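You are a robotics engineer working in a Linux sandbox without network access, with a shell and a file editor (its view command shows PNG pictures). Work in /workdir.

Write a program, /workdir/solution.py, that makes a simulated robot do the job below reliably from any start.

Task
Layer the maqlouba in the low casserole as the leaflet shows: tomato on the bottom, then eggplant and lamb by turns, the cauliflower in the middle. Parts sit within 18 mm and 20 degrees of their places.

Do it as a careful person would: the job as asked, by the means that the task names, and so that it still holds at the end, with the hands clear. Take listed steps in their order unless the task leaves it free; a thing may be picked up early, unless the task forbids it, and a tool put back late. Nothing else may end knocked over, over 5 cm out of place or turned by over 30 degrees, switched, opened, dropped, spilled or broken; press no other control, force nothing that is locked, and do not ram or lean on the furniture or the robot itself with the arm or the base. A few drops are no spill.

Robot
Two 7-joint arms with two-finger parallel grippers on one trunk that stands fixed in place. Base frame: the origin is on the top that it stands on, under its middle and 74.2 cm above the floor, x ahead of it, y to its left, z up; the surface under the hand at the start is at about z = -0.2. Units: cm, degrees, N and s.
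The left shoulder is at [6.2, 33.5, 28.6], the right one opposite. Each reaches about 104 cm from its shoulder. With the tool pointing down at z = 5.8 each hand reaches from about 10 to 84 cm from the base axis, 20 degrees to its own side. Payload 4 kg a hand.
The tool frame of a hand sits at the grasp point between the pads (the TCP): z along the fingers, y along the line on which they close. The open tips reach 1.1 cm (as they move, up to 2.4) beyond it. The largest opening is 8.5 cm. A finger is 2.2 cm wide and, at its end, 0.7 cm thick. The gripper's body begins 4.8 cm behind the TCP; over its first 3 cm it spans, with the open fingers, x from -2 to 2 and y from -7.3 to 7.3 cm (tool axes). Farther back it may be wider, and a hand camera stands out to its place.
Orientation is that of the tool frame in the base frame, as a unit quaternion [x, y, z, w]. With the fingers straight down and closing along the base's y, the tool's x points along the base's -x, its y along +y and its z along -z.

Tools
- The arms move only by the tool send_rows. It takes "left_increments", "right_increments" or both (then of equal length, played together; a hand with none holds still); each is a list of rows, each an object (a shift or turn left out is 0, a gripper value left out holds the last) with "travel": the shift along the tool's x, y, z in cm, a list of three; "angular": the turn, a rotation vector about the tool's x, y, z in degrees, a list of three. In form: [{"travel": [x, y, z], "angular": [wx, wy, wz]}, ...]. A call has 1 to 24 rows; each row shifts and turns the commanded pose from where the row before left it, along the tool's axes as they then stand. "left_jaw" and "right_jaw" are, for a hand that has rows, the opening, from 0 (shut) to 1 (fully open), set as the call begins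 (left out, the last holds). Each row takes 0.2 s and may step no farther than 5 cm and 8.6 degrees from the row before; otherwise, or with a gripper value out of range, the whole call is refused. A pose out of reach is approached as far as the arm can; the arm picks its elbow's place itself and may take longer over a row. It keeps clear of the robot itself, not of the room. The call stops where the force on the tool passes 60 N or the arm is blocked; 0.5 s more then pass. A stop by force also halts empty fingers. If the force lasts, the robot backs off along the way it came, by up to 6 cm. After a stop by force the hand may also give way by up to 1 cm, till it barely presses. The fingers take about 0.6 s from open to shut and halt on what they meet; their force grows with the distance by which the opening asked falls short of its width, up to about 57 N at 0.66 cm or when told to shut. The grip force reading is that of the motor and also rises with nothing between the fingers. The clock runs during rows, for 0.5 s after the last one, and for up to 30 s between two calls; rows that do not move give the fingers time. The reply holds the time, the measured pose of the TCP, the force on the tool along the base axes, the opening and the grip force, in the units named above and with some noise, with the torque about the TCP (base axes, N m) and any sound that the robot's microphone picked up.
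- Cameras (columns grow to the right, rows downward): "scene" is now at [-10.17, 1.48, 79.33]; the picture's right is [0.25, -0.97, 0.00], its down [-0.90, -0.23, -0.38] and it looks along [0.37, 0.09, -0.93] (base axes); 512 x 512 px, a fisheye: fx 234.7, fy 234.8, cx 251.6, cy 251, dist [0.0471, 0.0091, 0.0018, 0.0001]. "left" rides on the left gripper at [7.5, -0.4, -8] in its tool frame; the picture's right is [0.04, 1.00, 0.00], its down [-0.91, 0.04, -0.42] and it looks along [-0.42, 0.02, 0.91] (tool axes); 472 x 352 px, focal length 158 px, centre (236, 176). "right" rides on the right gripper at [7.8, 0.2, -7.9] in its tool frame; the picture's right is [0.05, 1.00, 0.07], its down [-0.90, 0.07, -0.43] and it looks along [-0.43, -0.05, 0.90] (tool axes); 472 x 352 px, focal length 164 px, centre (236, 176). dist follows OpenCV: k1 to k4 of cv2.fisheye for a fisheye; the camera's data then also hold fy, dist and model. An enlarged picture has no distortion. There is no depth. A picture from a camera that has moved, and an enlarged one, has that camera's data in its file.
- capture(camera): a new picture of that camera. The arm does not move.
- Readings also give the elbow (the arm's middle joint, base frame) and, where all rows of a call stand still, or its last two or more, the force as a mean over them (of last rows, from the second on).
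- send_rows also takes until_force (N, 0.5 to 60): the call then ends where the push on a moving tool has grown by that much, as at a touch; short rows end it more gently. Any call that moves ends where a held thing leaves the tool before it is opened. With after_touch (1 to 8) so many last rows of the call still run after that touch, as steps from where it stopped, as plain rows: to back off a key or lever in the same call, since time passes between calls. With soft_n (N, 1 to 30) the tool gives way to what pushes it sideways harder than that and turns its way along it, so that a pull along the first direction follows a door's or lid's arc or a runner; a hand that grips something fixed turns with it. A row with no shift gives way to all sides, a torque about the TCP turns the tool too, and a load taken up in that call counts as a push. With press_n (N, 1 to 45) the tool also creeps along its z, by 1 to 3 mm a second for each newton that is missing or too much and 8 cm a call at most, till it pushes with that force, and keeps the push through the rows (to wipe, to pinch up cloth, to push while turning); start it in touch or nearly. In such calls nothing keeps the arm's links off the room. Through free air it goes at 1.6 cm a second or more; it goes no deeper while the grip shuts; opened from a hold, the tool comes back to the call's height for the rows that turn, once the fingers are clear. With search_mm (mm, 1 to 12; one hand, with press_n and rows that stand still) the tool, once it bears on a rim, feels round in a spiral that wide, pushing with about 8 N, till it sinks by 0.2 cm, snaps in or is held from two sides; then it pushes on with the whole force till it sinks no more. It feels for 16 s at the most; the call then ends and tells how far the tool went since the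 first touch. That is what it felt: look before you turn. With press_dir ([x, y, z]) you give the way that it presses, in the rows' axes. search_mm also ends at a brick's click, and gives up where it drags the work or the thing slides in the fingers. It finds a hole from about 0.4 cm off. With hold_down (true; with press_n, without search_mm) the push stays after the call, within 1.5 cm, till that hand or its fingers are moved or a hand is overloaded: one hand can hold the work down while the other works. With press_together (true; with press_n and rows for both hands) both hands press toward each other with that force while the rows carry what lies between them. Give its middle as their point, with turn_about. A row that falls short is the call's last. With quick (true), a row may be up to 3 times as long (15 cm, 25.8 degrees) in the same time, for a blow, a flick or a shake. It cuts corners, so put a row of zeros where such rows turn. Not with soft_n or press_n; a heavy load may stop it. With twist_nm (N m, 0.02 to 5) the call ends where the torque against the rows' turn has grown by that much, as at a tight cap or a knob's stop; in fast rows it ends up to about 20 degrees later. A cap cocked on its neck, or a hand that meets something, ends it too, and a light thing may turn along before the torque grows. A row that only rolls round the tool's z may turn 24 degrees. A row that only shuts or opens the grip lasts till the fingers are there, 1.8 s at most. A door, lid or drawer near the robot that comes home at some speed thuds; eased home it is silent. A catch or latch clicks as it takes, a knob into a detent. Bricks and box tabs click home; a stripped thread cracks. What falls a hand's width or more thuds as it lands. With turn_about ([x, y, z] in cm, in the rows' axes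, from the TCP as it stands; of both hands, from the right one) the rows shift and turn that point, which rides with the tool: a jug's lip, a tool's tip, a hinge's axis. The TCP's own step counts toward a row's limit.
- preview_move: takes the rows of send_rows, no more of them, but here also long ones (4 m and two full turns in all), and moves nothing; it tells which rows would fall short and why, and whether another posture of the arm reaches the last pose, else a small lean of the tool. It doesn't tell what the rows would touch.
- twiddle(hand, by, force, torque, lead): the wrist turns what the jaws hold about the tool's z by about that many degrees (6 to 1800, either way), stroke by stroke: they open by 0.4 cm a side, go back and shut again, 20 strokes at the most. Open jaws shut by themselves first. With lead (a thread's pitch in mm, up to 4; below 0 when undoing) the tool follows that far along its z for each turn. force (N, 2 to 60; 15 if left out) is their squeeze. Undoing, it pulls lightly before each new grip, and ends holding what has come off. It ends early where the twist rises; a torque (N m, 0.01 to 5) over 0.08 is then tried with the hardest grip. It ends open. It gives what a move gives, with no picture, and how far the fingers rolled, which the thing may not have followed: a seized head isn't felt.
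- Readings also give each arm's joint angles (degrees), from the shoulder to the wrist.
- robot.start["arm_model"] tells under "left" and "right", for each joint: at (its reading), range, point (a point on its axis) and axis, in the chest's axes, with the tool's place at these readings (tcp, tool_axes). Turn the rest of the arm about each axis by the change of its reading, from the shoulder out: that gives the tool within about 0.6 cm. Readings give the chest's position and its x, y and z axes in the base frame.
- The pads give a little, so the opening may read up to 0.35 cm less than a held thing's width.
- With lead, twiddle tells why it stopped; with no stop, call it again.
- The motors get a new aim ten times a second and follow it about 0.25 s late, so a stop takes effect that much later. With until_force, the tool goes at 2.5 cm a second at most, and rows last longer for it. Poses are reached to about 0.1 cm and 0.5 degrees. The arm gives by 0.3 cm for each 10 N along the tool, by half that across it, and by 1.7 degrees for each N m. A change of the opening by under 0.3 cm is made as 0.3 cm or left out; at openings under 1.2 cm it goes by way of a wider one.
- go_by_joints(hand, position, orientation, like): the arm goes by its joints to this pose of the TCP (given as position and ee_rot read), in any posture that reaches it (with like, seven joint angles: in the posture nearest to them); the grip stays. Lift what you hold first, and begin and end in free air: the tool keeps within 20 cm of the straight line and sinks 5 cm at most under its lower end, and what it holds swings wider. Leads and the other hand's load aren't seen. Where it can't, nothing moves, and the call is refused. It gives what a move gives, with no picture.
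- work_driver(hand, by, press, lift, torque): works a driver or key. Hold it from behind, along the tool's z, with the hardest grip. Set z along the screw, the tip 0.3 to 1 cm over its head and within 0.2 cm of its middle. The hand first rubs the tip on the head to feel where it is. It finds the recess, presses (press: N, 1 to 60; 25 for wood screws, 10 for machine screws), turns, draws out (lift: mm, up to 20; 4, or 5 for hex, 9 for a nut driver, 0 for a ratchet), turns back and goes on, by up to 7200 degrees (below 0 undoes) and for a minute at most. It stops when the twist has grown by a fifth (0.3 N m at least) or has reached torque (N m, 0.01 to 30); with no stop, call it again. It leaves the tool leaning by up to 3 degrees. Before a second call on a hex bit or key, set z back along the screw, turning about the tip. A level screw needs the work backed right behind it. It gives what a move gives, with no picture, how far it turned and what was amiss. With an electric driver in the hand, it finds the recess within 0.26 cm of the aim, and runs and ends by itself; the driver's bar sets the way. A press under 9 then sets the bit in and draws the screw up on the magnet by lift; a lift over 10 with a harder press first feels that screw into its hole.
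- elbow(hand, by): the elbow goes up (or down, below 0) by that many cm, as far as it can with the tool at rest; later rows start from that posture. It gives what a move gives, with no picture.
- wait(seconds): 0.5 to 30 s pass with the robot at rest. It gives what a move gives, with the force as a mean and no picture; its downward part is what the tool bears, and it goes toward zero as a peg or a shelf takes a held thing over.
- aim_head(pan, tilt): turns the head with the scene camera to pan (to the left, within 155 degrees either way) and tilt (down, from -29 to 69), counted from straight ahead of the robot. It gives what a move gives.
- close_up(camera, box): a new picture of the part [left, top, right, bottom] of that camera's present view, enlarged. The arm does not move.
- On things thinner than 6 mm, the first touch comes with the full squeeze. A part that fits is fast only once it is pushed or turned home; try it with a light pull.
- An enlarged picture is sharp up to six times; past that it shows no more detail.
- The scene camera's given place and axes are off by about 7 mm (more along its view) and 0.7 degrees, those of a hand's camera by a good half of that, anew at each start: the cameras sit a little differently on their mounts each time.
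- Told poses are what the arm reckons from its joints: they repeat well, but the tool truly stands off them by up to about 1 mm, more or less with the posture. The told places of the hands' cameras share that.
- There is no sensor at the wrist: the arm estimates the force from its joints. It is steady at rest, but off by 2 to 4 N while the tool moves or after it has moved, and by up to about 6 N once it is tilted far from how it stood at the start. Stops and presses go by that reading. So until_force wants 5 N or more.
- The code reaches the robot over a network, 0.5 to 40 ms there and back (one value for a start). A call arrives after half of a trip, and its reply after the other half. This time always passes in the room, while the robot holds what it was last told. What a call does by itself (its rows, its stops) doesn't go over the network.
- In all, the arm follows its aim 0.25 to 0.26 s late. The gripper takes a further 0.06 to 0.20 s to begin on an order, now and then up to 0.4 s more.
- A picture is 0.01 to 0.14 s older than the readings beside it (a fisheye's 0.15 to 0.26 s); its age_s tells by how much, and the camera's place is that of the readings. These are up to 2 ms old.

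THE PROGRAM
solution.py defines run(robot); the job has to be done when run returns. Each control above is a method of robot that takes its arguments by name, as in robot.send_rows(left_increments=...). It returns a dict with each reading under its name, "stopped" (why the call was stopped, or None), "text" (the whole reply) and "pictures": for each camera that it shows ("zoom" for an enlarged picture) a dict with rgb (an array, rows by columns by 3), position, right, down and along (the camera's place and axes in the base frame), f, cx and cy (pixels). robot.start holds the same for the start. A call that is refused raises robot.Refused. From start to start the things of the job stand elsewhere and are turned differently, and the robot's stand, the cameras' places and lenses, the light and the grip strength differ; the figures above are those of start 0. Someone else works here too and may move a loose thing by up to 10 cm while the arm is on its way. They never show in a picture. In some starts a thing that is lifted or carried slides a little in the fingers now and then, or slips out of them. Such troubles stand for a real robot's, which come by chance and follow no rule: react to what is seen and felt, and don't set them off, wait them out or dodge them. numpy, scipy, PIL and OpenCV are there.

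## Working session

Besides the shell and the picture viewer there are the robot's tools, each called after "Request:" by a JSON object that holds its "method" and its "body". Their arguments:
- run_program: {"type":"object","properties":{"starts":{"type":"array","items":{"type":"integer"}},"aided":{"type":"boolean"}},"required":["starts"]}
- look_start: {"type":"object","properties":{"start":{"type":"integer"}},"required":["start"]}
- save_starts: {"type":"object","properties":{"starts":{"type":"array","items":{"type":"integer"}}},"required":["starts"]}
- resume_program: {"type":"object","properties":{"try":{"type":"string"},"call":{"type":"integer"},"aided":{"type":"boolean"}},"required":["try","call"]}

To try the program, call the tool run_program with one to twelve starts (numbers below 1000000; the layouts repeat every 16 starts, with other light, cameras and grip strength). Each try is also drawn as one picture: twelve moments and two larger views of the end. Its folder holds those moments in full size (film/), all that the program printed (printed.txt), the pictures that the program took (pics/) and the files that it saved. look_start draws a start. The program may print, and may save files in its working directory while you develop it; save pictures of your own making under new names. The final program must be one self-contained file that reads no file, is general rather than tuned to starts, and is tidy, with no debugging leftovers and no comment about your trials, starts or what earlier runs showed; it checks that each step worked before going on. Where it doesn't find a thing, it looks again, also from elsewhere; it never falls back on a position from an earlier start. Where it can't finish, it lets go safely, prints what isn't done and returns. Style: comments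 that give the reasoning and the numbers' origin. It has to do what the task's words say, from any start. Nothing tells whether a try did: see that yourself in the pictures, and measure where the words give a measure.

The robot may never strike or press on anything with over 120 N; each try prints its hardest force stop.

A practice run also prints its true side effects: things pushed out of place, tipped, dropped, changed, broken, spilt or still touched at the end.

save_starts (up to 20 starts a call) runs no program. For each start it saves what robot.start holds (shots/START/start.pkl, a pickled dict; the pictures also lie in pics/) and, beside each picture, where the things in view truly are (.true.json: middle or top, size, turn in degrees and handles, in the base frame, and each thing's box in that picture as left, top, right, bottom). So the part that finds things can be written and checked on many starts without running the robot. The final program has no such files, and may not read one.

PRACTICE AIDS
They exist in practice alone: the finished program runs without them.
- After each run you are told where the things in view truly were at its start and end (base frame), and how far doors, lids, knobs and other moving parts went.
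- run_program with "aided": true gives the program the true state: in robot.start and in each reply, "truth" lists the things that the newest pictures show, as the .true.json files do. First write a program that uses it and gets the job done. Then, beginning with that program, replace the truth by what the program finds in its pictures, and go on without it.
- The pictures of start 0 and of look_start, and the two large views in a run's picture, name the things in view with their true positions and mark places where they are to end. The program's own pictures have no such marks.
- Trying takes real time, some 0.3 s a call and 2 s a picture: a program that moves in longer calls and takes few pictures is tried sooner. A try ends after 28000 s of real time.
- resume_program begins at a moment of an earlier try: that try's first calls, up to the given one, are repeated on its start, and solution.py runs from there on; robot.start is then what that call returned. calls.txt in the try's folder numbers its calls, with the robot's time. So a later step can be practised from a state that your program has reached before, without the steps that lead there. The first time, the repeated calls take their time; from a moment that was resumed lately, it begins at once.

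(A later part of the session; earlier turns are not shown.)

```bash
cd /workdir; cat /tmp/drop2.txt | tail -60; ls /tmp/bash_jobs.1000/b879178b4fb4; wc -l src/*.py; ps aux | grep python | head
```

```text
to 64 / 64 [ 0 62  1  1] 1 s
ti 64 / 64 [ 0 64] 1 s
co 61 / 64 [ 0 29  8 13  9  0  0  2  0  3] 11 s
   9 caul out [ 12. -20.] t158 gaps[ 4.4 31.8  9.3] n11: r:None r:None l:None l:None r:None
   12 caul out [16. 34.] t158 gaps[21.2 32.   5.1] n12: l:3+38>t165 l:0+52>t135 l:1+52>t135 l:0+53>t135 l:1+54>t135 r:5+16>t39 r:0+1>t0
   13 caul out [44. -7.] t0 gaps[ 2.7  6.8 37.8] n10: r:None l:None l:None r:None r:None
   25 caul out [ 11. -24.] t158 gaps[ 4.6 32.   5.5] n11: r:None r:None r:None r:None l:None
   53 caul out [36. 11.] t158 gaps[ 3.5 17.3 31. ] n11: l:0+31>t135 l:0+40>t135 l:0+53>t135 l:0+53>t135 l:0+54>t143 r:6+24>t30 r:0+0>t0
lo 62 / 64 [ 0 21 35  6  0  0  0  0  0  2] 15 s
   13 lamb out [ 18. -19.] t90 gaps[ 2.5 29.9 14. ] n10: r:None l:None l:None r:None r:None
   52 lamb out [6. 5.] t0 gaps[16.2 38.5  3.2] n11: r:None l:None l:None r:None r:None
pid
stderr
stdout
waiter
   221 src/a_head.py
   229 src/b_arm.py
   371 src/c_world.py
   160 src/d_see.py
   353 src/e_pieces.py
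   213 src/f_plan.py
   453 src/g_job.py
  2000 total
agent    11926  0.0  0.0   7696  3224 ?        S    15:05   0:00 timeout 2400 python dev/dropsim.py 64 to ti co lo li
agent    12295  0.0  0.0   4320  2652 ?        S    15:26   0:00 grep python
```

```bash
cd /workdir; cat src/a_head.py src/b_arm.py src/c_world.py
```

```text
"""Layer the maqlouba in the low casserole, in the order and pattern of the leaflet.

The head camera finds the casserole, the leaflet and the food. Each hand camera is then
calibrated on the casserole's rim. Piece by piece, a hand looks from two sides, fits the piece's
shape, picks the grasp with most room, grips softly, checks how the piece sits in the fingers
and where the casserole stands, lays the piece down and looks whether it lies in its place.

Lengths are in cm, angles in degrees and forces in N, in the base frame unless stated otherwise.
"""
from contextlib import suppress
from dataclasses import dataclass, field, replace
from functools import lru_cache
from itertools import combinations, product
from operator import itemgetter

import cv2
import numpy as np
from scipy import ndimage
from scipy.optimize import least_squares
from scipy.spatial.transform import Rotation

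# --------------------------------------------------------------------------------------------
# The things. Casserole and food share one scale, which is measured on the rim; these are their
# sizes at scale 1.
# --------------------------------------------------------------------------------------------
RIM_RADIUS = 12.75
RIM_WIDTH = 0.58
POT_HEIGHT = 8.43
POT_DEPTH = 8.05
HANDLE_REACH = 15.9        # from the casserole's axis
HANDLE_HALF_WIDTH = 4.2
SIZES = {'tomato': (5.51, 5.51, 1.23), 'eggplant': (5.93, 5.93, 1.54),
         'lamb': (4.88, 3.90, 3.19), 'cauliflower': (4.32, 4.32, 3.33)}
# A slice's side as (height, radius), in shares of its thickness and its diameter.
SLICE_PROFILES = {'tomato': ((-0.5, 0.485), (0, 0.5), (0.4, 0.495)),
                  'eggplant': ((-0.5, 0.47), (0, 0.495), (0.5, 0.482))}
# The floret is a ball, cut flat below; its widest part lies a little under its middle.
FLORET_PROFILE = ((-0.5, 0.366), (-0.35, 0.442), (-0.15, 0.495), (0.05, 0.483), (0.25, 0.402),
                  (0.48, 0.15))
# A lamb chunk is the hull of balls at these points, fitted to its outlines from all sides. Its
# lumps tell which face it lies on.
LAMB_BALL_RADIUS = 0.64
LAMB_BALLS = ((-1.78, -0.62, -0.75), (-1.32, -1.08, -1.07), (-1.56, -1.03, 0.66),
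              (-1.70, 0.95, -1.06), (-1.76, 0.71, -1.02), (-1.54, 1.26, 0.53), (-1.17, 1.15, 0.98),
              (1.57, -0.97, -0.20), (1.19, -1.15, -1.02), (1.32, -1.17, 0.67), (0.78, -1.15, 0.83),
              (1.80, 0.94, -0.43), (1.29, 1.28, -1.01), (1.30, 1.07, 0.97))
# The turns that put it on each of its six faces, the right one first.
LAMB_RESTS = ((0, 0, 0), (-80, 0, 0), (90, 0, 0), (180, 0, 0), (0, 90, 0), (0, -90, 0))
BOARD_THICKNESS = 1.25
LEAFLET_WIDTH, LEAFLET_LENGTH = 42.0, 29.7      # an A3 sheet
LEAFLET_LEAN, LEAFLET_DEPTH = 27.0, 19.3        # it leans back on a stand of this depth

# The leaflet's steps 2 to 6: the kind, its distance from the middle as a share of the rim's
# radius, and its bearings from the far handle, as measured in the drawing "from above".
STEPS = (('tomato', 0.0, (0,)),
         ('tomato', 0.546, (30, 90, 150, 210, 270, 330)),
         ('eggplant', 0.513, (0, 120, 240)),
         ('lamb', 0.476, (60, 180, 300)),
         ('cauliflower', 0.0, (0,)))

UP = np.array([0.0, 0.0, 1.0])
CLOSING = np.array([0.0, 1.0, 0.0])             # the line of the jaws, in the tool frame
FINGERS_DOWN = np.diag([1.0, -1.0, -1.0])       # tool axes with the camera toward +x


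class Setback(Exception):
    """A step didn't work; the job can go on after another look."""


class NoPath(Setback):
    """A pose can't be reached from here; the arm hasn't moved."""


# --------------------------------------------------------------------------------------------
# Geometry
# --------------------------------------------------------------------------------------------
def norm(v):
    return np.linalg.norm(v, axis=-1)


def unit(v):
    return v / (norm(v)[..., None] + 1e-12)


def dot(a, b):
    return np.sum(a * b, axis=-1)


def wrap(angle, period=360.0):
    return (angle + period / 2) % period - period / 2


def heading(angle):
    """Level unit vectors with the given bearings."""
    angle = np.radians(angle)
    return np.stack([np.cos(angle), np.sin(angle), np.zeros_like(angle)], axis=-1)


def bearing(v):
    return np.degrees(np.arctan2(v[..., 1], v[..., 0]))


def angle_between(a, b):
    return np.degrees(np.arctan2(norm(np.cross(a, b)), dot(a, b)))


def angle_about(axis, a, b):
    """The signed angle from a to b, both at right angles to the axis."""
    return np.degrees(np.arctan2(dot(axis, np.cross(a, b)), dot(a, b)))


def turn(vector):
    """Rotation matrices from rotation vectors."""
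    vector = np.array(vector, float)
    matrices = Rotation.from_rotvec(vector.reshape(-1, 3), degrees=True).as_matrix()
    return matrices.reshape(vector.shape + (3,))


def turn_vector(matrix):
    return Rotation.from_matrix(matrix).as_rotvec(degrees=True)


def turn_about(axis, angle):
    return turn(np.asarray(angle, float)[..., None] * axis)


def swing(a, b):
    """The shortest rotation vector that takes direction a to direction b."""
    return unit(np.cross(a, b)) * angle_between(a, b)[..., None]


def grid(*ranges):
    """Every combination of the given values, as one flat array for each range."""
    return [values.ravel() for values in np.meshgrid(*ranges, indexing='ij')]


def around(span, step):
    return np.arange(-round(span / step), round(span / step) + 1) * step


def tilts(span, step):
    """Rotations about level axes."""
    return turn(np.column_stack(grid(around(span, step), around(span, step), 0)))


def circle(centre, radius, count=36):
    return (np.asarray(centre)[..., None, :]
            + np.asarray(radius)[..., None, None] * heading(np.linspace(0, 360, count + 1)))


def polyline(corners, count):
    return np.concatenate([np.linspace(a, b, count, endpoint=False)
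                           for a, b in zip(corners, corners[1:])] + [corners[-1:]])


def crossing(starts, directions):
    """The point nearest to some lines."""
    across = np.array([np.eye(3) - np.outer(each, each) for each in unit(directions)])
    return np.linalg.solve(across.sum(axis=0), np.einsum('nij,nj->i', across, starts))


def level_distance(a, b):
    return norm((a - b)[..., :2])


def at_height(point, height):
    return point * [1, 1, 0] + np.asarray(height)[..., None] * UP


@dataclass
class View:
    """A picture with its camera; the columns of `axes` are right, down and along."""
    rgb: np.ndarray
    position: np.ndarray
    axes: np.ndarray
    focal: float
    centre: np.ndarray
    fisheye: np.ndarray = None

    @classmethod
    def of(cls, picture):
        axes = np.column_stack([picture[name] for name in ('right', 'down', 'along')])
        return cls(np.asarray(picture['rgb']), np.array(picture['position'], float), axes,
                   picture['f'], np.array([picture['cx'], picture['cy']]) - 0.5,
                   picture['dist'] if picture.get('model') == 'fisheye' else None)

    def corrected(self, error):
        """The same view with the camera shifted (error[:3]) and turned (error[3:]) in its axes."""
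        return replace(self, position=self.position + self.axes @ error[:3],
                       axes=self.axes @ turn(error[3:]))

    def project(self, points):
        local = (points - self.position) @ self.axes
        if self.fisheye is None:
            return self.centre + self.focal * local[..., :2] / np.maximum(local[..., 2:], 0.1)
        angle = np.arctan2(norm(local[..., :2]), local[..., 2])
        angle = angle * np.polyval([*self.fisheye[::-1], 1.0], angle ** 2)
        return self.centre + self.focal * unit(local[..., :2]) * angle[..., None]

    def on_level(self, pixels, height):
        """Where the rays through pixels of an undistorted picture meet a level plane."""
        rays = (pixels - self.centre) / self.focal @ self.axes[:, :2].T + self.axes[:, 2]
        return self.position + rays * (height - self.position[2]) / rays[..., 2:]

    def shows(self, points):
        pixels = self.project(points)
        return np.all((pixels >= 1) & (pixels <= np.array(self.rgb.shape[1::-1]) - 2), axis=-1)

    def sample(self, image, points):
        """The image's values where a two-dimensional array of points appears."""
        return cv2.remap(image, self.project(points).astype(np.float32), None, cv2.INTER_LINEAR,
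                         borderMode=cv2.BORDER_REPLICATE)

    def box_round(self, points):
        size = np.array(self.rgb.shape[1::-1])
        pixels = self.project(points)
        low = np.clip(pixels.min(axis=0), 0, size - 40)
        high = np.clip(pixels.max(axis=0), low + 40, size)
        return [int(value) for value in (*low, *high)]


# --------------------------------------------------------------------------------------------
# The arms
# --------------------------------------------------------------------------------------------
FULL_OPENING = 8.5
PAD_HALF_WIDTH = 1.1
TOUCH_FORCE = 6.0       # just over the 2 to 4 N by which the force estimate errs in motion
IDLE_FORCE = 0.4        # empty jaws at rest read up to 0.3 N


def tip_reach(opening):
    """How far the fingertips stand beyond the TCP: they swing on 5.7 cm links, from 1.1 cm when
    open to 2.4 cm when shut."""
    return np.sqrt(5.7 ** 2 - (opening / 2 - 0.6) ** 2) - 3.28


class Arm:
    """One arm with its gripper and camera. A pose is a position and a matrix of tool axes."""

    def __init__(self, robot, side):
        self.robot, self.side = robot, side
        start = robot.start
        model = start['arm_model'][side]
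        joints = np.array(model['point']) + start['chest position']
        self.shoulder = np.array([*joints[0, :2], joints[1, 2]])
        self.upper_arm = norm(joints[3] - joints[1])
        self.forearm = norm(joints[5] - joints[3])
        self.hand = norm(np.array(model['tcp']) - model['point'][5])
        # The arms are mirror images: joints 1, 3, 5 and 7 count in opposite senses.
        self.sense = np.sign(model['axis'][0][2])
        self.readings = start
        self.position, self.axes = self.measured_pose()     # the commanded pose
        # The camera in the tool frame, and the error of that mounting once it is known.
        view = View.of(start['pictures'][side])
        self.mount = replace(view, position=(view.position - self.position) @ self.axes,
                             axes=self.axes.T @ view.axes)
        self.camera_error = np.zeros(6)
        self.held = None        # the piece between the fingers, in the tool frame
        self.held_width = 0.0

    def read(self, name):
        return np.array(self.readings[f'{self.side}_{name}'], float)

    @property
    def opening(self):
        return float(self.read('gripper_width'))

    @property
    def grip_force(self):
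        return float(self.read('finger_force'))

    def measured_pose(self):
        return self.read('position'), Rotation.from_quat(self.read('ee_rot')).as_matrix()

    def posture(self, position, axes):
        """Wrist, elbow and the angles of joints 5 to 7 with the elbow straight above the line
        from shoulder to wrist, which is near what the arm picks itself."""
        along = axes[..., 2]
        wrist = position - self.hand * along
        span = norm(wrist - self.shoulder)[..., None]
        toward = (wrist - self.shoulder) / span
        hinge = unit(np.cross(UP, toward))
        ahead = (self.upper_arm ** 2 + span ** 2 - self.forearm ** 2) / (2 * span)
        rise = np.sqrt(np.maximum(self.upper_arm ** 2 - ahead ** 2, 0))
        elbow = self.shoulder + ahead * toward + rise * np.cross(toward, hinge)
        forearm = unit(wrist - elbow)
        wrist_hinge = unit(np.cross(forearm, along))
        return (wrist, elbow, angle_about(forearm, hinge, wrist_hinge),
                angle_between(forearm, along), angle_about(along, -axes[..., 1], wrist_hinge))

    def extremes(self, position, axes):
        """The hand's outermost points: the TCP, the camera and the wrist."""
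        return position + np.array([0 * UP, self.mount.position, -self.hand * UP]) @ axes.T

    def to_polar(self, position, axes, roll_near=None):
        """A pose as the wrist's distance and bearing from the shoulder's axis, the TCP's height,
        and the tool's lean (two numbers) and roll as seen along that bearing. Straight lines in
        these numbers go round the arm's own foot and keep joint 7 away from its stop."""
        offset = position - self.hand * axes[:, 2] - self.shoulder
        local = turn_about(UP, -bearing(offset)) @ axes
        lean = swing(-UP, local[:, 2])
        if roll_near is None:
            roll_near = self.posture(position, axes)[4]
        roll = roll_near + wrap(bearing(turn(-lean) @ local[:, 0]) - roll_near)
        return np.array([norm(offset[:2]), bearing(offset), position[2], *lean[:2], roll])

    def from_polar(self, polar):
        distance, direction, height, lean_x, lean_y, roll = np.moveaxis(polar, -1, 0)
        lean = turn(np.stack([lean_x, lean_y, np.zeros_like(roll)], axis=-1))
        axes = turn_about(UP, direction) @ lean @ turn_about(UP, roll) @ FINGERS_DOWN
        position = (self.shoulder + distance[..., None] * heading(direction)
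                    + self.hand * axes[..., 2])
        position[..., 2] = height
        return position, axes

    def polar(self):
        return self.to_polar(self.position, self.axes, self.sense * self.read('joint angles')[6])

    def rows(self, poses):
        position, axes = self.position, self.axes
        rows = []
        for next_position, next_axes in poses:
            rows.append({'travel': ((next_position - position) @ axes).tolist(),
                         'angular': turn_vector(axes.T @ next_axes).tolist()})
            position, axes = next_position, next_axes
        return rows

    def follow(self, poses, opening=None, **options):
        """Go through the poses, one a row; return why the arm stopped early, or None."""
        if opening is not None:
            options[f'{self.side}_jaw'] = float(np.clip(opening / FULL_OPENING, 0, 1))
        for first in range(0, len(poses), 24):
            part = poses[first:first + 24]
            self.readings = self.robot.send_rows(
                **{f'{self.side}_increments': self.rows(part)}, **options)
            position, axes = self.measured_pose()
            stopped = self.readings['stopped']
            if not stopped and norm(position - part[-1][0]) > 1.0:
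                stopped = 'the arm fell short'
            self.position, self.axes = (position, axes) if stopped else part[-1]
            if stopped:
                return stopped
        return None

    def line(self, position, axes=None, step=2.0):
        """Poses along a straight line from the commanded pose, at most `step` and 6 degrees
        apart."""
        shift = position - self.position
        twist = np.zeros(3) if axes is None else turn_vector(self.axes.T @ axes)
        count = int(max(norm(shift) / step, norm(twist) / 6.0)) + 1
< truncated lines 351-550 >
...  local = np.stack([up * np.sin(lean), -right, up * np.cos(lean)], axis=-1)
        return self.foot + local @ turn_about(UP, self.backward).T

    def distance(self, points):
        back, left, up = np.moveaxis(self.local(points), -1, 0)
        lean = np.radians(LEAFLET_LEAN)
        wedge = np.maximum.reduce([up * np.sin(lean) - back * np.cos(lean), back - LEAFLET_DEPTH,
                                   up - LEAFLET_LENGTH * np.cos(lean)])
        return prism_distance(wedge, np.abs(left) - LEAFLET_WIDTH / 2)


def prism_distance(a, b):
    """The signed distance from a solid, given those along two directions at right angles."""
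    return np.hypot(np.maximum(a, 0), np.maximum(b, 0)) + np.minimum(np.maximum(a, b), 0)


def tightness(value, least, ample):
    """A cost that is 0 for an ample value, 1 for the least acceptable one, and blocks beyond."""
    shortfall = np.maximum((ample - value) / (ample - least), 0)
    return shortfall ** 2 * np.where(shortfall > 1, 2 * BLOCKED, 1)


def under_open_sky(points):
    """The nearest points from which a piece can be lifted past the mast's plate."""
    outward = at_height(points, 0)
    return points + unit(outward) * np.maximum(PLATE_RADIUS + 4.5 - norm(outward), 0)[..., None]


def cheapest(position, axes, cost, count):
    return [(position[i], axes[i]) for i in np.argsort(cost)[:count] if cost[i] < BLOCKED]


def hand_balls(arm, opening):
    """The hand as balls (x, y, z, radius) in the tool frame, measured on pictures of it."""
    half, tip = opening / 2, tip_reach(opening)
    pad = [(x, half + y, tip - back, 0) for x in (-1.1, 0, 1.1) for y in (0, 0.7)
           for back in (0, 1.2, 2.5)]
    backing = [(x, half + 1.3, tip - back, 0) for x in (-0.7, 0.7) for back in (0.6, 1.6, 2.8)]
    knuckle = [(x, half + 0.9, tip - 4.5, 0.8) for x in (-0.7, 0.7)]
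    link = [ball for x in (-0.4, 0.4)
            for ball in np.linspace((x, half + 2.4, tip - 5.0, 0.7), (x, 6.1, -8.2, 0.7), 5)]
    body = [(0, 2, -6.8, 2), (0, 2, -8.6, 2.2), (2.7, 2.7, -10, 0), (-5.3, 1.6, -8.4, 0),
            (-5.3, 1.6, -12, 0), (6.3, 3, -15, 1.7)]
    side = np.array([*pad, *backing, *knuckle, *link, *body])
    wrist = [(0, 0, -z, 4.2) for z in (13, 17, 21, 25)] + [(0, 0, -arm.hand, 5.5)]
    camera = [(*(arm.mount.position - 1.7 * arm.mount.axes[:, 2]), 2.1)]
    return np.vstack([side, side * [1, -1, 1, 1], wrist, camera])


def segment_distance(points, a, b):
    share = np.clip(dot(points - a, b - a) / dot(b - a, b - a), 0, 1)
    return norm(points - a - share[..., None] * (b - a))


def plain_paths(start, goal):
    """The corners of paths between poses in polar form: the direct one, then some that keep
    higher or nearer to the arm's foot."""
    yield [start, goal]
    for distance, height in product((np.inf, 35, 26, 19), (0, 16, 22, 33)):
        bends = np.array([start, goal])
        bends[:, 0] = np.minimum(bends[:, 0], distance)
        bends[:, 2] = max(height, start[2], goal[2])
        yield [start, *bends, goal]


def winding_paths(start, goal):
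    """Paths through two poses that are scattered round and above the direct way."""
    scatter = np.random.default_rng(0).normal(size=(150, 2, 6)) * (10, 15, 8, 12, 12, 25)
    scatter[..., 2] = np.abs(scatter[..., 2])
    for offsets in scatter:
        yield [start, *(np.linspace(start, goal, 4)[1:3] + offsets), goal]


class World:
    """The things on the table as last seen, and the choice of poses and paths among them."""

    def __init__(self, arms, pot, leaflet):
        self.arms, self.pot, self.leaflet = arms, pot, leaflet
        self.outside = []       # pieces outside the casserole, sure and unsure ones
        self.inside = []        # pieces in the casserole, in their places or not
        self.clearings = []     # flat, free spots from which pieces were taken
        self.failed = []        # (arm, position, axes) of poses at which something went wrong
        # Walls aren't looked for. The leaflet stands square to the table, and the stretch to its
        # left and right in which things have been seen is taken as free.
        self.free = [0.0, 0.0]
        for arm in arms:
            self.note_free(arm.shoulder, 8.0)
        self.visited = [arm.shoulder for arm in arms]       # points at which hands have been

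    def note_free(self, point, radius=0.0):
        left = self.leaflet.local(point)[1]
        self.free = [min(self.free[0], left - radius), max(self.free[1], left + radius)]

    def note_visit(self, arm):
        self.visited += list(arm.extremes(arm.position, arm.axes))

    def known_part(self, arm, poses):
        """How many of a path's first poses go no farther to the side than hands have been."""
        been = self.leaflet.local(np.array(self.visited))[:, 1]
        for count, pose in enumerate(poses):
            left = self.leaflet.local(arm.extremes(*pose))[:, 1]
            if left.min() < been.min() - 0.5 or left.max() > been.max() + 0.5:
                return count
        return len(poses)

    def depth_in_free(self, points):
        back, left, _ = np.moveaxis(self.leaflet.local(points), -1, 0)
        return np.minimum.reduce([left - self.free[0], self.free[1] - left,
                                  LEAFLET_DEPTH - 5 - back])

    def other(self, arm):
        return self.arms[1 - self.arms.index(arm)]

    def travel_height(self, arm):
        """The TCP's least height on the way: what hangs under it clears the rim by 2 cm."""
        return self.pot.rim[2] + (3.5 if arm.held is None else 5.5)

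    def frame_distance(self, points):
        """From the robot's fixed parts: the mast, which leans back to the head, its foot and its
        plate, and the arms' columns."""
        from_mast, height = norm(points[..., :2]), points[..., 2]
        parts = [segment_distance(points, 10 * UP, np.array([-16, 0, 75])) - 2.5,
                 prism_distance(from_mast - 4.8, height - 10),
                 prism_distance(from_mast - PLATE_RADIUS, np.abs(height - 12) - 4)]
        parts += [segment_distance(points, at_height(arm.shoulder, 0), arm.shoulder)
                  - np.interp(height, (15, 24), (4.8, 7)) for arm in self.arms]
        return np.minimum.reduce(parts)

    def sight_clearance(self, point, cameras):
        """How far the lines of sight to a point pass from the big things that could hide it."""
        lines = point + np.linspace(0.03, 0.8, 25)[:, None] * (cameras - point)[..., None, :]
        return np.minimum.reduce([self.frame_distance(lines), self.leaflet.distance(lines),
                                  self.pot.distance(lines, solid=False)]).min(axis=-1)

    @staticmethod
    def strain(arm, position, axes):
        """The cost of poses for the joints. The elbow's range lets the wrist be 24.3 to 73.5 cm
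        from the shoulder; near a stop or with a straight wrist the elbow would swing out."""
        wrist, _, twist, bend, roll = arm.posture(position, axes)
        span = norm(wrist - arm.shoulder)
        return (tightness(span, 26.5, 31) + tightness(span, 72.5, 67)
                + tightness(level_distance(wrist, arm.shoulder), 14, 20)
                + tightness(np.abs(twist), 100, 60) + tightness(bend, 113, 100)
                + 0.5 * tightness(bend, 5, 15) + tightness(np.abs(roll), 160, 95))

    def cost(self, arm, position, axes, opening, held=None, target=None, passing=False):
        """The cost of each of many poses. The fingers may carry `held` (given in the tool frame);
        `target` is no obstacle. A hand that is only passing stays out of the casserole and
        farther from things."""
        total = self.strain(arm, position, axes)
        usable = passing | (total < BLOCKED)
        position, axes = position[usable], axes[usable]
        balls = hand_balls(arm, opening)
        if held is not None:
            edge = heading(np.arange(0.0, 360, 45)) * (held.size - held.size[2]) / 2
            balls = np.vstack([balls, np.column_stack(
                [held.centre + edge @ held.axes.T, np.full(8, held.size[2] / 2)])])
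        points = position[:, None] + balls[:, :3] @ np.swapaxes(axes, 1, 2)
        wrist, elbow = arm.posture(position, axes)[:2]
        forearm = np.stack([wrist + share * (elbow - wrist) for share in (0.25, 0.5)], axis=1)
        points = np.concatenate([points, forearm], axis=1)
        radii = np.append(balls[:, 3], [4.5, 4.5])
        # Only fingertips at work may go close to the leaflet, or lower than the boards' tops.
        at_work = np.append(balls[:, 2] > -2.0, [False, False]) & (not passing)
        height = points[..., 2] - self.pot.table

        def gap(distances):
            return np.min(distances - radii, axis=1)

        other = self.other(arm)
        joints = [other.position, *other.posture(other.position, other.axes)[:2], other.shoulder]
        robot = [segment_distance(points, a, b) - radius
                 for a, b, radius in zip(joints, joints[1:], (10, 7, 7))]
        extra = 1.0 if passing else 0.0
        cost = (tightness(gap(self.pot.distance(points, passing)), 0.3 + extra, 1.3 + 2 * extra)
                + 2 * tightness(gap(self.leaflet.distance(points) + at_work), 1.2, 4.0)
                + tightness(gap(np.minimum.reduce([*robot, self.frame_distance(points)])), 1.5, 4.5)
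                + tightness(gap(height + np.where(at_work, 1.0, -BOARD_THICKNESS)), 0.8, 1.1))
        for piece in self.outside + self.inside:
            near = norm(position - piece.centre) < 20
            if piece is not target and near.any() and (piece.measured or piece.score > SURE_SPOT):
                least, ample = (-0.15, 0.6) if piece.measured else (-0.5, 1.3)
                cost[near] += tightness(gap(piece.distance(points[near])),
                                        least + extra, ample + extra)
        # A wall may stand a hand's width beyond the outermost piece, and a sill or shelf may
        # jut from it, so the wrist should rather not lean out.
        room = gap(self.depth_in_free(points) + np.interp(height, (12, 18), (5, 1)))
        total[usable] += cost + 10 * tightness(room, -8, 0)
        return total

    def distrust(self, arm, position, axes):
        """A cost for poses like those that failed, so that the next try is a different one."""
        cost = np.zeros(len(position))
        for failed_arm, failed_position, failed_axes in self.failed:
            if failed_arm is arm:
                alike = dot(axes[:, :, 1], failed_axes[:, 1])
                cost += ((level_distance(position, failed_position) < 3)
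                         * (2 * alike ** 4 + 0.5 * np.maximum(alike, 0)))
        return cost

    def route(self, arm, position, axes):
        """The first roomy path to a pose, or else the cheapest that is passable."""
        opening = FULL_OPENING if arm.held is None else arm.opening
        for paths in (plain_paths, winding_paths):
            passable = []
            for poses in map(arm.curve, paths(arm.polar(), arm.to_polar(position, axes))):
                costs = self.cost(arm, *map(np.array, zip(*poses)), opening, arm.held, passing=True)
                worse = costs.max() - max(costs[0], costs[-1])
                if worse < 0.2 and costs.max() < BLOCKED:
                    return poses
                if worse < BLOCKED / 2:
                    passable.append((costs.sum() + 0.05 * len(poses), poses))
            if passable:
                return min(passable, key=itemgetter(0))[1]
        raise NoPath('no path is free')

    def viewpoints(self, arm, point, height, unlike=()):
        """A few poses, best first, that put the camera about `height` over a point and a little
        beside it, far from the camera places `unlike`."""
        level = bearing(point - arm.shoulder)
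        roll, lean, offset, side = grid(around(120, 30), (-45, -30, -15, 0, 15, 30),
                                        (6, 9, 13), np.arange(0, 360, 30))
        axes = (turn_about(heading(level + 90), lean) @ turn_about(UP, level + roll)
                @ FINGERS_DOWN)
        camera = point + height * UP + offset[:, None] * heading(level + side)
        position = camera - axes @ arm.mount.position
        # The fingertips come into the picture 35 degrees from the tool's z, and the picture ends
        # 22 degrees on the other side; the point needs some 12 degrees of room round it.
        sight = np.einsum('ni,nij->nj', point - camera, axes)
        toward_fingers = np.degrees(np.arctan2(-sight[:, 0], sight[:, 2]))
        sideways = np.degrees(np.arctan2(np.abs(sight[:, 1]), sight[:, 2]))
        cost = (tightness(toward_fingers, 25, 16) + tightness(toward_fingers, -8, 6)
                + tightness(sideways, 38, 25))
        for earlier in unlike:
            cost += tightness(norm(camera - earlier), 0.35 * height, 0.75 * height)
        keep = cost < BLOCKED
        cost = (0.5 * cost + (lean / 60) ** 2 + (offset / 30) ** 2)[keep]
        position, axes = position[keep], axes[keep]
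        cost += (self.cost(arm, position, axes, FULL_OPENING, passing=True)
                 + np.minimum(self.sight_clearance(point, camera[keep]) - 2.5, 0) ** 2 / 2
                 + np.abs(arm.posture(position, axes)[4] - arm.polar()[5]) / 300
                 + self.distrust(arm, position, axes))
        return cheapest(position, axes, cost, 6)

    def over_pot(self, arm, roll, rim):
        """A pose in whose tool frame the rim's middle lies at `rim`."""
        level = bearing(self.pot.rim - arm.shoulder)
        lean = around(45, 5.0)
        axes = (turn_about(heading(level + 90), lean) @ turn_about(UP, level + roll)
                @ FINGERS_DOWN)
        position = self.pot.rim - axes @ rim
        cost = self.cost(arm, position, axes, FULL_OPENING, passing=True) + (lean / 40) ** 2
        if cost.min() >= BLOCKED:
            raise NoPath("the hand can't look down on the casserole")
        return position[np.argmin(cost)], axes[np.argmin(cost)]

    def resting_poses(self, arm, point):
        """Roomy poses, best first, that leave the casserole and a point to the other arm. That in
        which the arm is already comes before nearly equal ones."""
        distance, direction, roll = grid((19, 24, 30), around(90, 10), (-45, 0, 45))
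        level = np.zeros_like(roll)
        position, axes = arm.from_polar(
            np.column_stack([distance, direction, level + 24, level, level, roll]))
        apart = np.minimum(*(segment_distance(*(at_height(each, 0) for each in
                                                (position, work, self.other(arm).shoulder)))
                             for work in (self.pot.rim, point)))
        cost = (self.cost(arm, position, axes, FULL_OPENING, passing=True)
                + (np.minimum(apart - 38, 0) / 10) ** 2 + (np.abs(direction) + np.abs(roll)) / 500
                + self.distrust(arm, position, axes) + 0.5 * (norm(position - arm.position) > 1))
        return cheapest(position, axes, cost, 30)
```

```bash
cd /workdir; sed -n 125,229p src/b_arm.py; sed -n 1,105p src/c_world.py
```

```text
        """Poses along a straight line from the commanded pose, at most `step` and 6 degrees
        apart."""
        shift = position - self.position
        twist = np.zeros(3) if axes is None else turn_vector(self.axes.T @ axes)
        count = int(max(norm(shift) / step, norm(twist) / 6.0)) + 1
        return [(self.position + share * shift, self.axes @ turn(share * twist))
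                for share in np.arange(1, count + 1) / count]

    def curve(self, corners, step=3.0):
        """Poses through corners in polar form, at most `step` and 7 degrees apart. The first and
        last rows are short, so that a held piece isn't jerked and pictures after it are sharp."""
        dense = np.concatenate([np.linspace(a, b, 60) for a, b in zip(corners, corners[1:])])
        position, axes = self.from_polar(dense)
        twist = norm(turn_vector(np.swapaxes(axes[:-1], 1, 2) @ axes[1:]))
        rows = np.cumsum([0, *np.maximum(norm(np.diff(position, axis=0)) / step, twist / 7.0)])
        lengths = np.array([0.3, 0.6, *[1.0] * max(int(rows[-1]), 0), 0.6, 0.3, 0.1, 0.0])
        marks = np.cumsum(lengths) / lengths.sum() * rows[-1]
        polar = np.column_stack([np.interp(marks, rows, column) for column in dense.T])
        return list(zip(*self.from_polar(polar)))

    def go(self, poses, opening=None, **options):
        """Go through the poses. If something is in the way, go back by a few of them."""
        way = [(self.position, self.axes), *poses]
        stopped = self.follow(poses, opening, **options)
        if stopped and 'left the tool' not in stopped:
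            here = self.extremes(self.position, self.axes)
            nearest = np.argmin([norm(self.extremes(*pose) - here).sum() for pose in way])
            self.follow(self.line(*way[max(nearest - 2, 0)]), until_force=2 * TOUCH_FORCE)
        if stopped:
            raise Setback(stopped)

    def go_to(self, position):
        if norm(position - self.position) > 0.01:
            self.go(self.line(position))

    def feel_way_to(self, position):
        """Go slowly until something is touched; return how far is left to go. Rows of 0.2 cm
        let the force overshoot by only a few newtons. The force estimate can fake a touch, so
        only one that comes again at the same spot counts."""
        left = np.inf
        while self.follow(self.line(position, step=0.2), until_force=TOUCH_FORCE):
            before, left = left, norm(position - self.position)
            if left < 0.3 or left > before - 0.5:
                return left
        return 0.0

    def set_jaws(self, opening):
        self.follow([(self.position, self.axes)], opening)

    def squeeze(self, opening):
        """Close the jaws to an opening and return their force at rest. They make no move under
        0.3 cm, so they take a run-up."""
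        self.set_jaws(opening + 0.6)
        self.set_jaws(opening)
        for _ in range(4):
            width, force = self.opening, self.grip_force
            self.readings = self.robot.wait(seconds=0.5)
            if abs(self.opening - width) < 0.06 and abs(self.grip_force - force) < 1.5:
                break
        return (force + self.grip_force) / 2

    def grip(self, width, give, force):
        """Close on a piece just until the jaws press with a force; return whether they feel it.
        Jaws that are held up a millimetre short may drive on with full force, which crushes food;
        so the steps are well under the piece's give, and shortest after the first touch."""
        self.set_jaws(width)        # this centres it
        opening = width - 0.6 * give
        while (felt := self.squeeze(opening)) < force and opening > width - 1.1:
            opening -= give * (0.25 if felt > IDLE_FORCE else 0.4)
        return felt > IDLE_FORCE

    def feels_piece(self):
        """Whether the jaws press on something; a faint force is read several times."""
        forces = [self.grip_force]
        while len(forces) < 6 and np.mean(forces) < 2 * IDLE_FORCE:
            self.readings = self.robot.wait(seconds=0.5)
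            forces.append(self.grip_force)
        return np.mean(forces) > 0.7 * IDLE_FORCE

    def raise_elbow(self):
        """The elbow drifts sideways over many moves; poses are planned with it on top."""
        if norm(self.read('elbow') - self.posture(self.position, self.axes)[1]) > 8:
            self.readings = self.robot.elbow(hand=self.side, by=20)

    def unwind(self):
        """Turn joint 3 to its middle and joint 1 against it. This leaves the hand where it is if
        the upper arm stands upright."""
        angles = self.read('joint angles')
        angles[[0, 2]] -= angles[2]
        self.readings = self.robot.go_by_joints(
            hand=self.side, position=self.position.tolist(), like=angles.tolist(),
            orientation=Rotation.from_matrix(self.axes).as_quat().tolist())
        self.position, self.axes = self.measured_pose()

    def told_view(self, points=None):
        """A picture, enlarged on the points if any are given, with the camera as it is told."""
        if points is None:
            return View.of(self.robot.capture(camera=self.side)['pictures'][self.side])
        box = self.mount.box_round((points - self.position) @ self.axes)
        return View.of(self.robot.close_up(camera=self.side, box=box)['pictures']['zoom'])

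    def view(self, points=None):
        return self.told_view(points).corrected(self.camera_error)


# --------------------------------------------------------------------------------------------
# What is known of the table, and how much room a pose has on it
# --------------------------------------------------------------------------------------------
BLOCKED = 100.0         # costs from here on mean that a pose can't be used
PLATE_RADIUS = 7.7      # a plate juts this far from the head's mast, 8 cm over the table


@dataclass(eq=False)
class Piece:
    """A piece of food. Its axes run along its length, its width and its thickness."""
    kind: str
    scale: float
    centre: np.ndarray
    axes: np.ndarray = field(default_factory=lambda: np.eye(3))
    measured: bool = False      # whether its pose comes from close views
    score: float = 1.0          # how well its outline was seen
    tone: np.ndarray = None     # its brightness and colour
    fallen: bool = False        # whether it came to lie here by slipping from the fingers
    ledge: np.ndarray = None    # the way from its middle to a board's edge, if one is near

    @property
    def size(self):
        return self.scale * np.array(SIZES[self.kind])

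    @property
    def tilt(self):
        return angle_between(self.axes[:, 2], UP)

    def reach(self, directions):
        """How far it reaches from its middle along directions."""
        return self.scale * np.max(directions @ self.axes @ surface(self.kind).T, axis=-1)

    def moved(self, shift, axes):
        return replace(self, centre=shift + axes @ self.centre, axes=axes @ self.axes)

    def distance(self, points):
        local = np.abs((points - self.centre) @ self.axes)
        half = self.size / 2
        if self.kind != 'lamb':
            sideways = norm(local[..., :2]) - half[0]
        elif self.measured:
            sideways = np.max(local[..., :2] - half[:2], axis=-1)
        else:
            sideways = norm(local[..., :2]) - 1.1 * half[0]     # its turn isn't known
        # Heights are known better than outlines, so room above counts fourfold.
        over = local[..., 2] - half[2]
        return prism_distance(sideways, np.maximum(over, 4 * over))


@dataclass
class Pot:
    rim: np.ndarray         # the middle of the rim
    scale: float
    far_handle: float       # its bearing

    @property
    def table(self):
        return self.rim[2] - POT_HEIGHT * self.scale

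    @property
    def floor(self):
        return self.rim - POT_DEPTH * self.scale * UP

    def holds(self, point):
        return level_distance(point, self.rim) < RIM_RADIUS * self.scale

    def places(self):
        """The pieces as they are to lie, each with the number of its step."""
        places = []
        for step, (kind, share, bearings) in enumerate(STEPS):
            height = SIZES[kind][2] / 2 + (kind != 'tomato') * SIZES['tomato'][2]
            for outward in self.far_handle + np.array(bearings, float):
                offset = self.scale * (share * RIM_RADIUS * heading(outward) + height * UP)
                places.append((step, Piece(kind, self.scale, self.floor + offset,
                                           turn_about(UP, outward - 90), measured=True)))
        return places

    def distance(self, points, solid=True):
        local = np.abs((points - self.rim) @ turn_about(UP, self.far_handle)) / self.scale
        over = (points[..., 2] - self.rim[2]) / self.scale
        outside = norm(local[..., :2]) - RIM_RADIUS
        wall = outside if solid else np.maximum(outside, -outside - RIM_WIDTH)
        handle = np.maximum(local[..., 0] - HANDLE_REACH, local[..., 1] - HANDLE_HALF_WIDTH)
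        # The handles lie within 2.5 cm under the rim.
        handle = prism_distance(np.maximum(handle, -outside), np.maximum(over, -over - 2.5))
        return self.scale * np.minimum(prism_distance(wall, over), handle)


@dataclass
class Leaflet:
    foot: np.ndarray        # the middle of its lower edge
    backward: float         # the bearing in which it leans

    def local(self, points):
        """Coordinates backward, to the left and upward from the foot."""
        return (points - self.foot) @ turn_about(UP, self.backward)

    def on_sheet(self, right, up):
        lean = np.radians(LEAFLET_LEAN)
        local = np.stack([up * np.sin(lean), -right, up * np.cos(lean)], axis=-1)
        return self.foot + local @ turn_about(UP, self.backward).T

    def distance(self, points):
        back, left, up = np.moveaxis(self.local(points), -1, 0)
        lean = np.radians(LEAFLET_LEAN)
```

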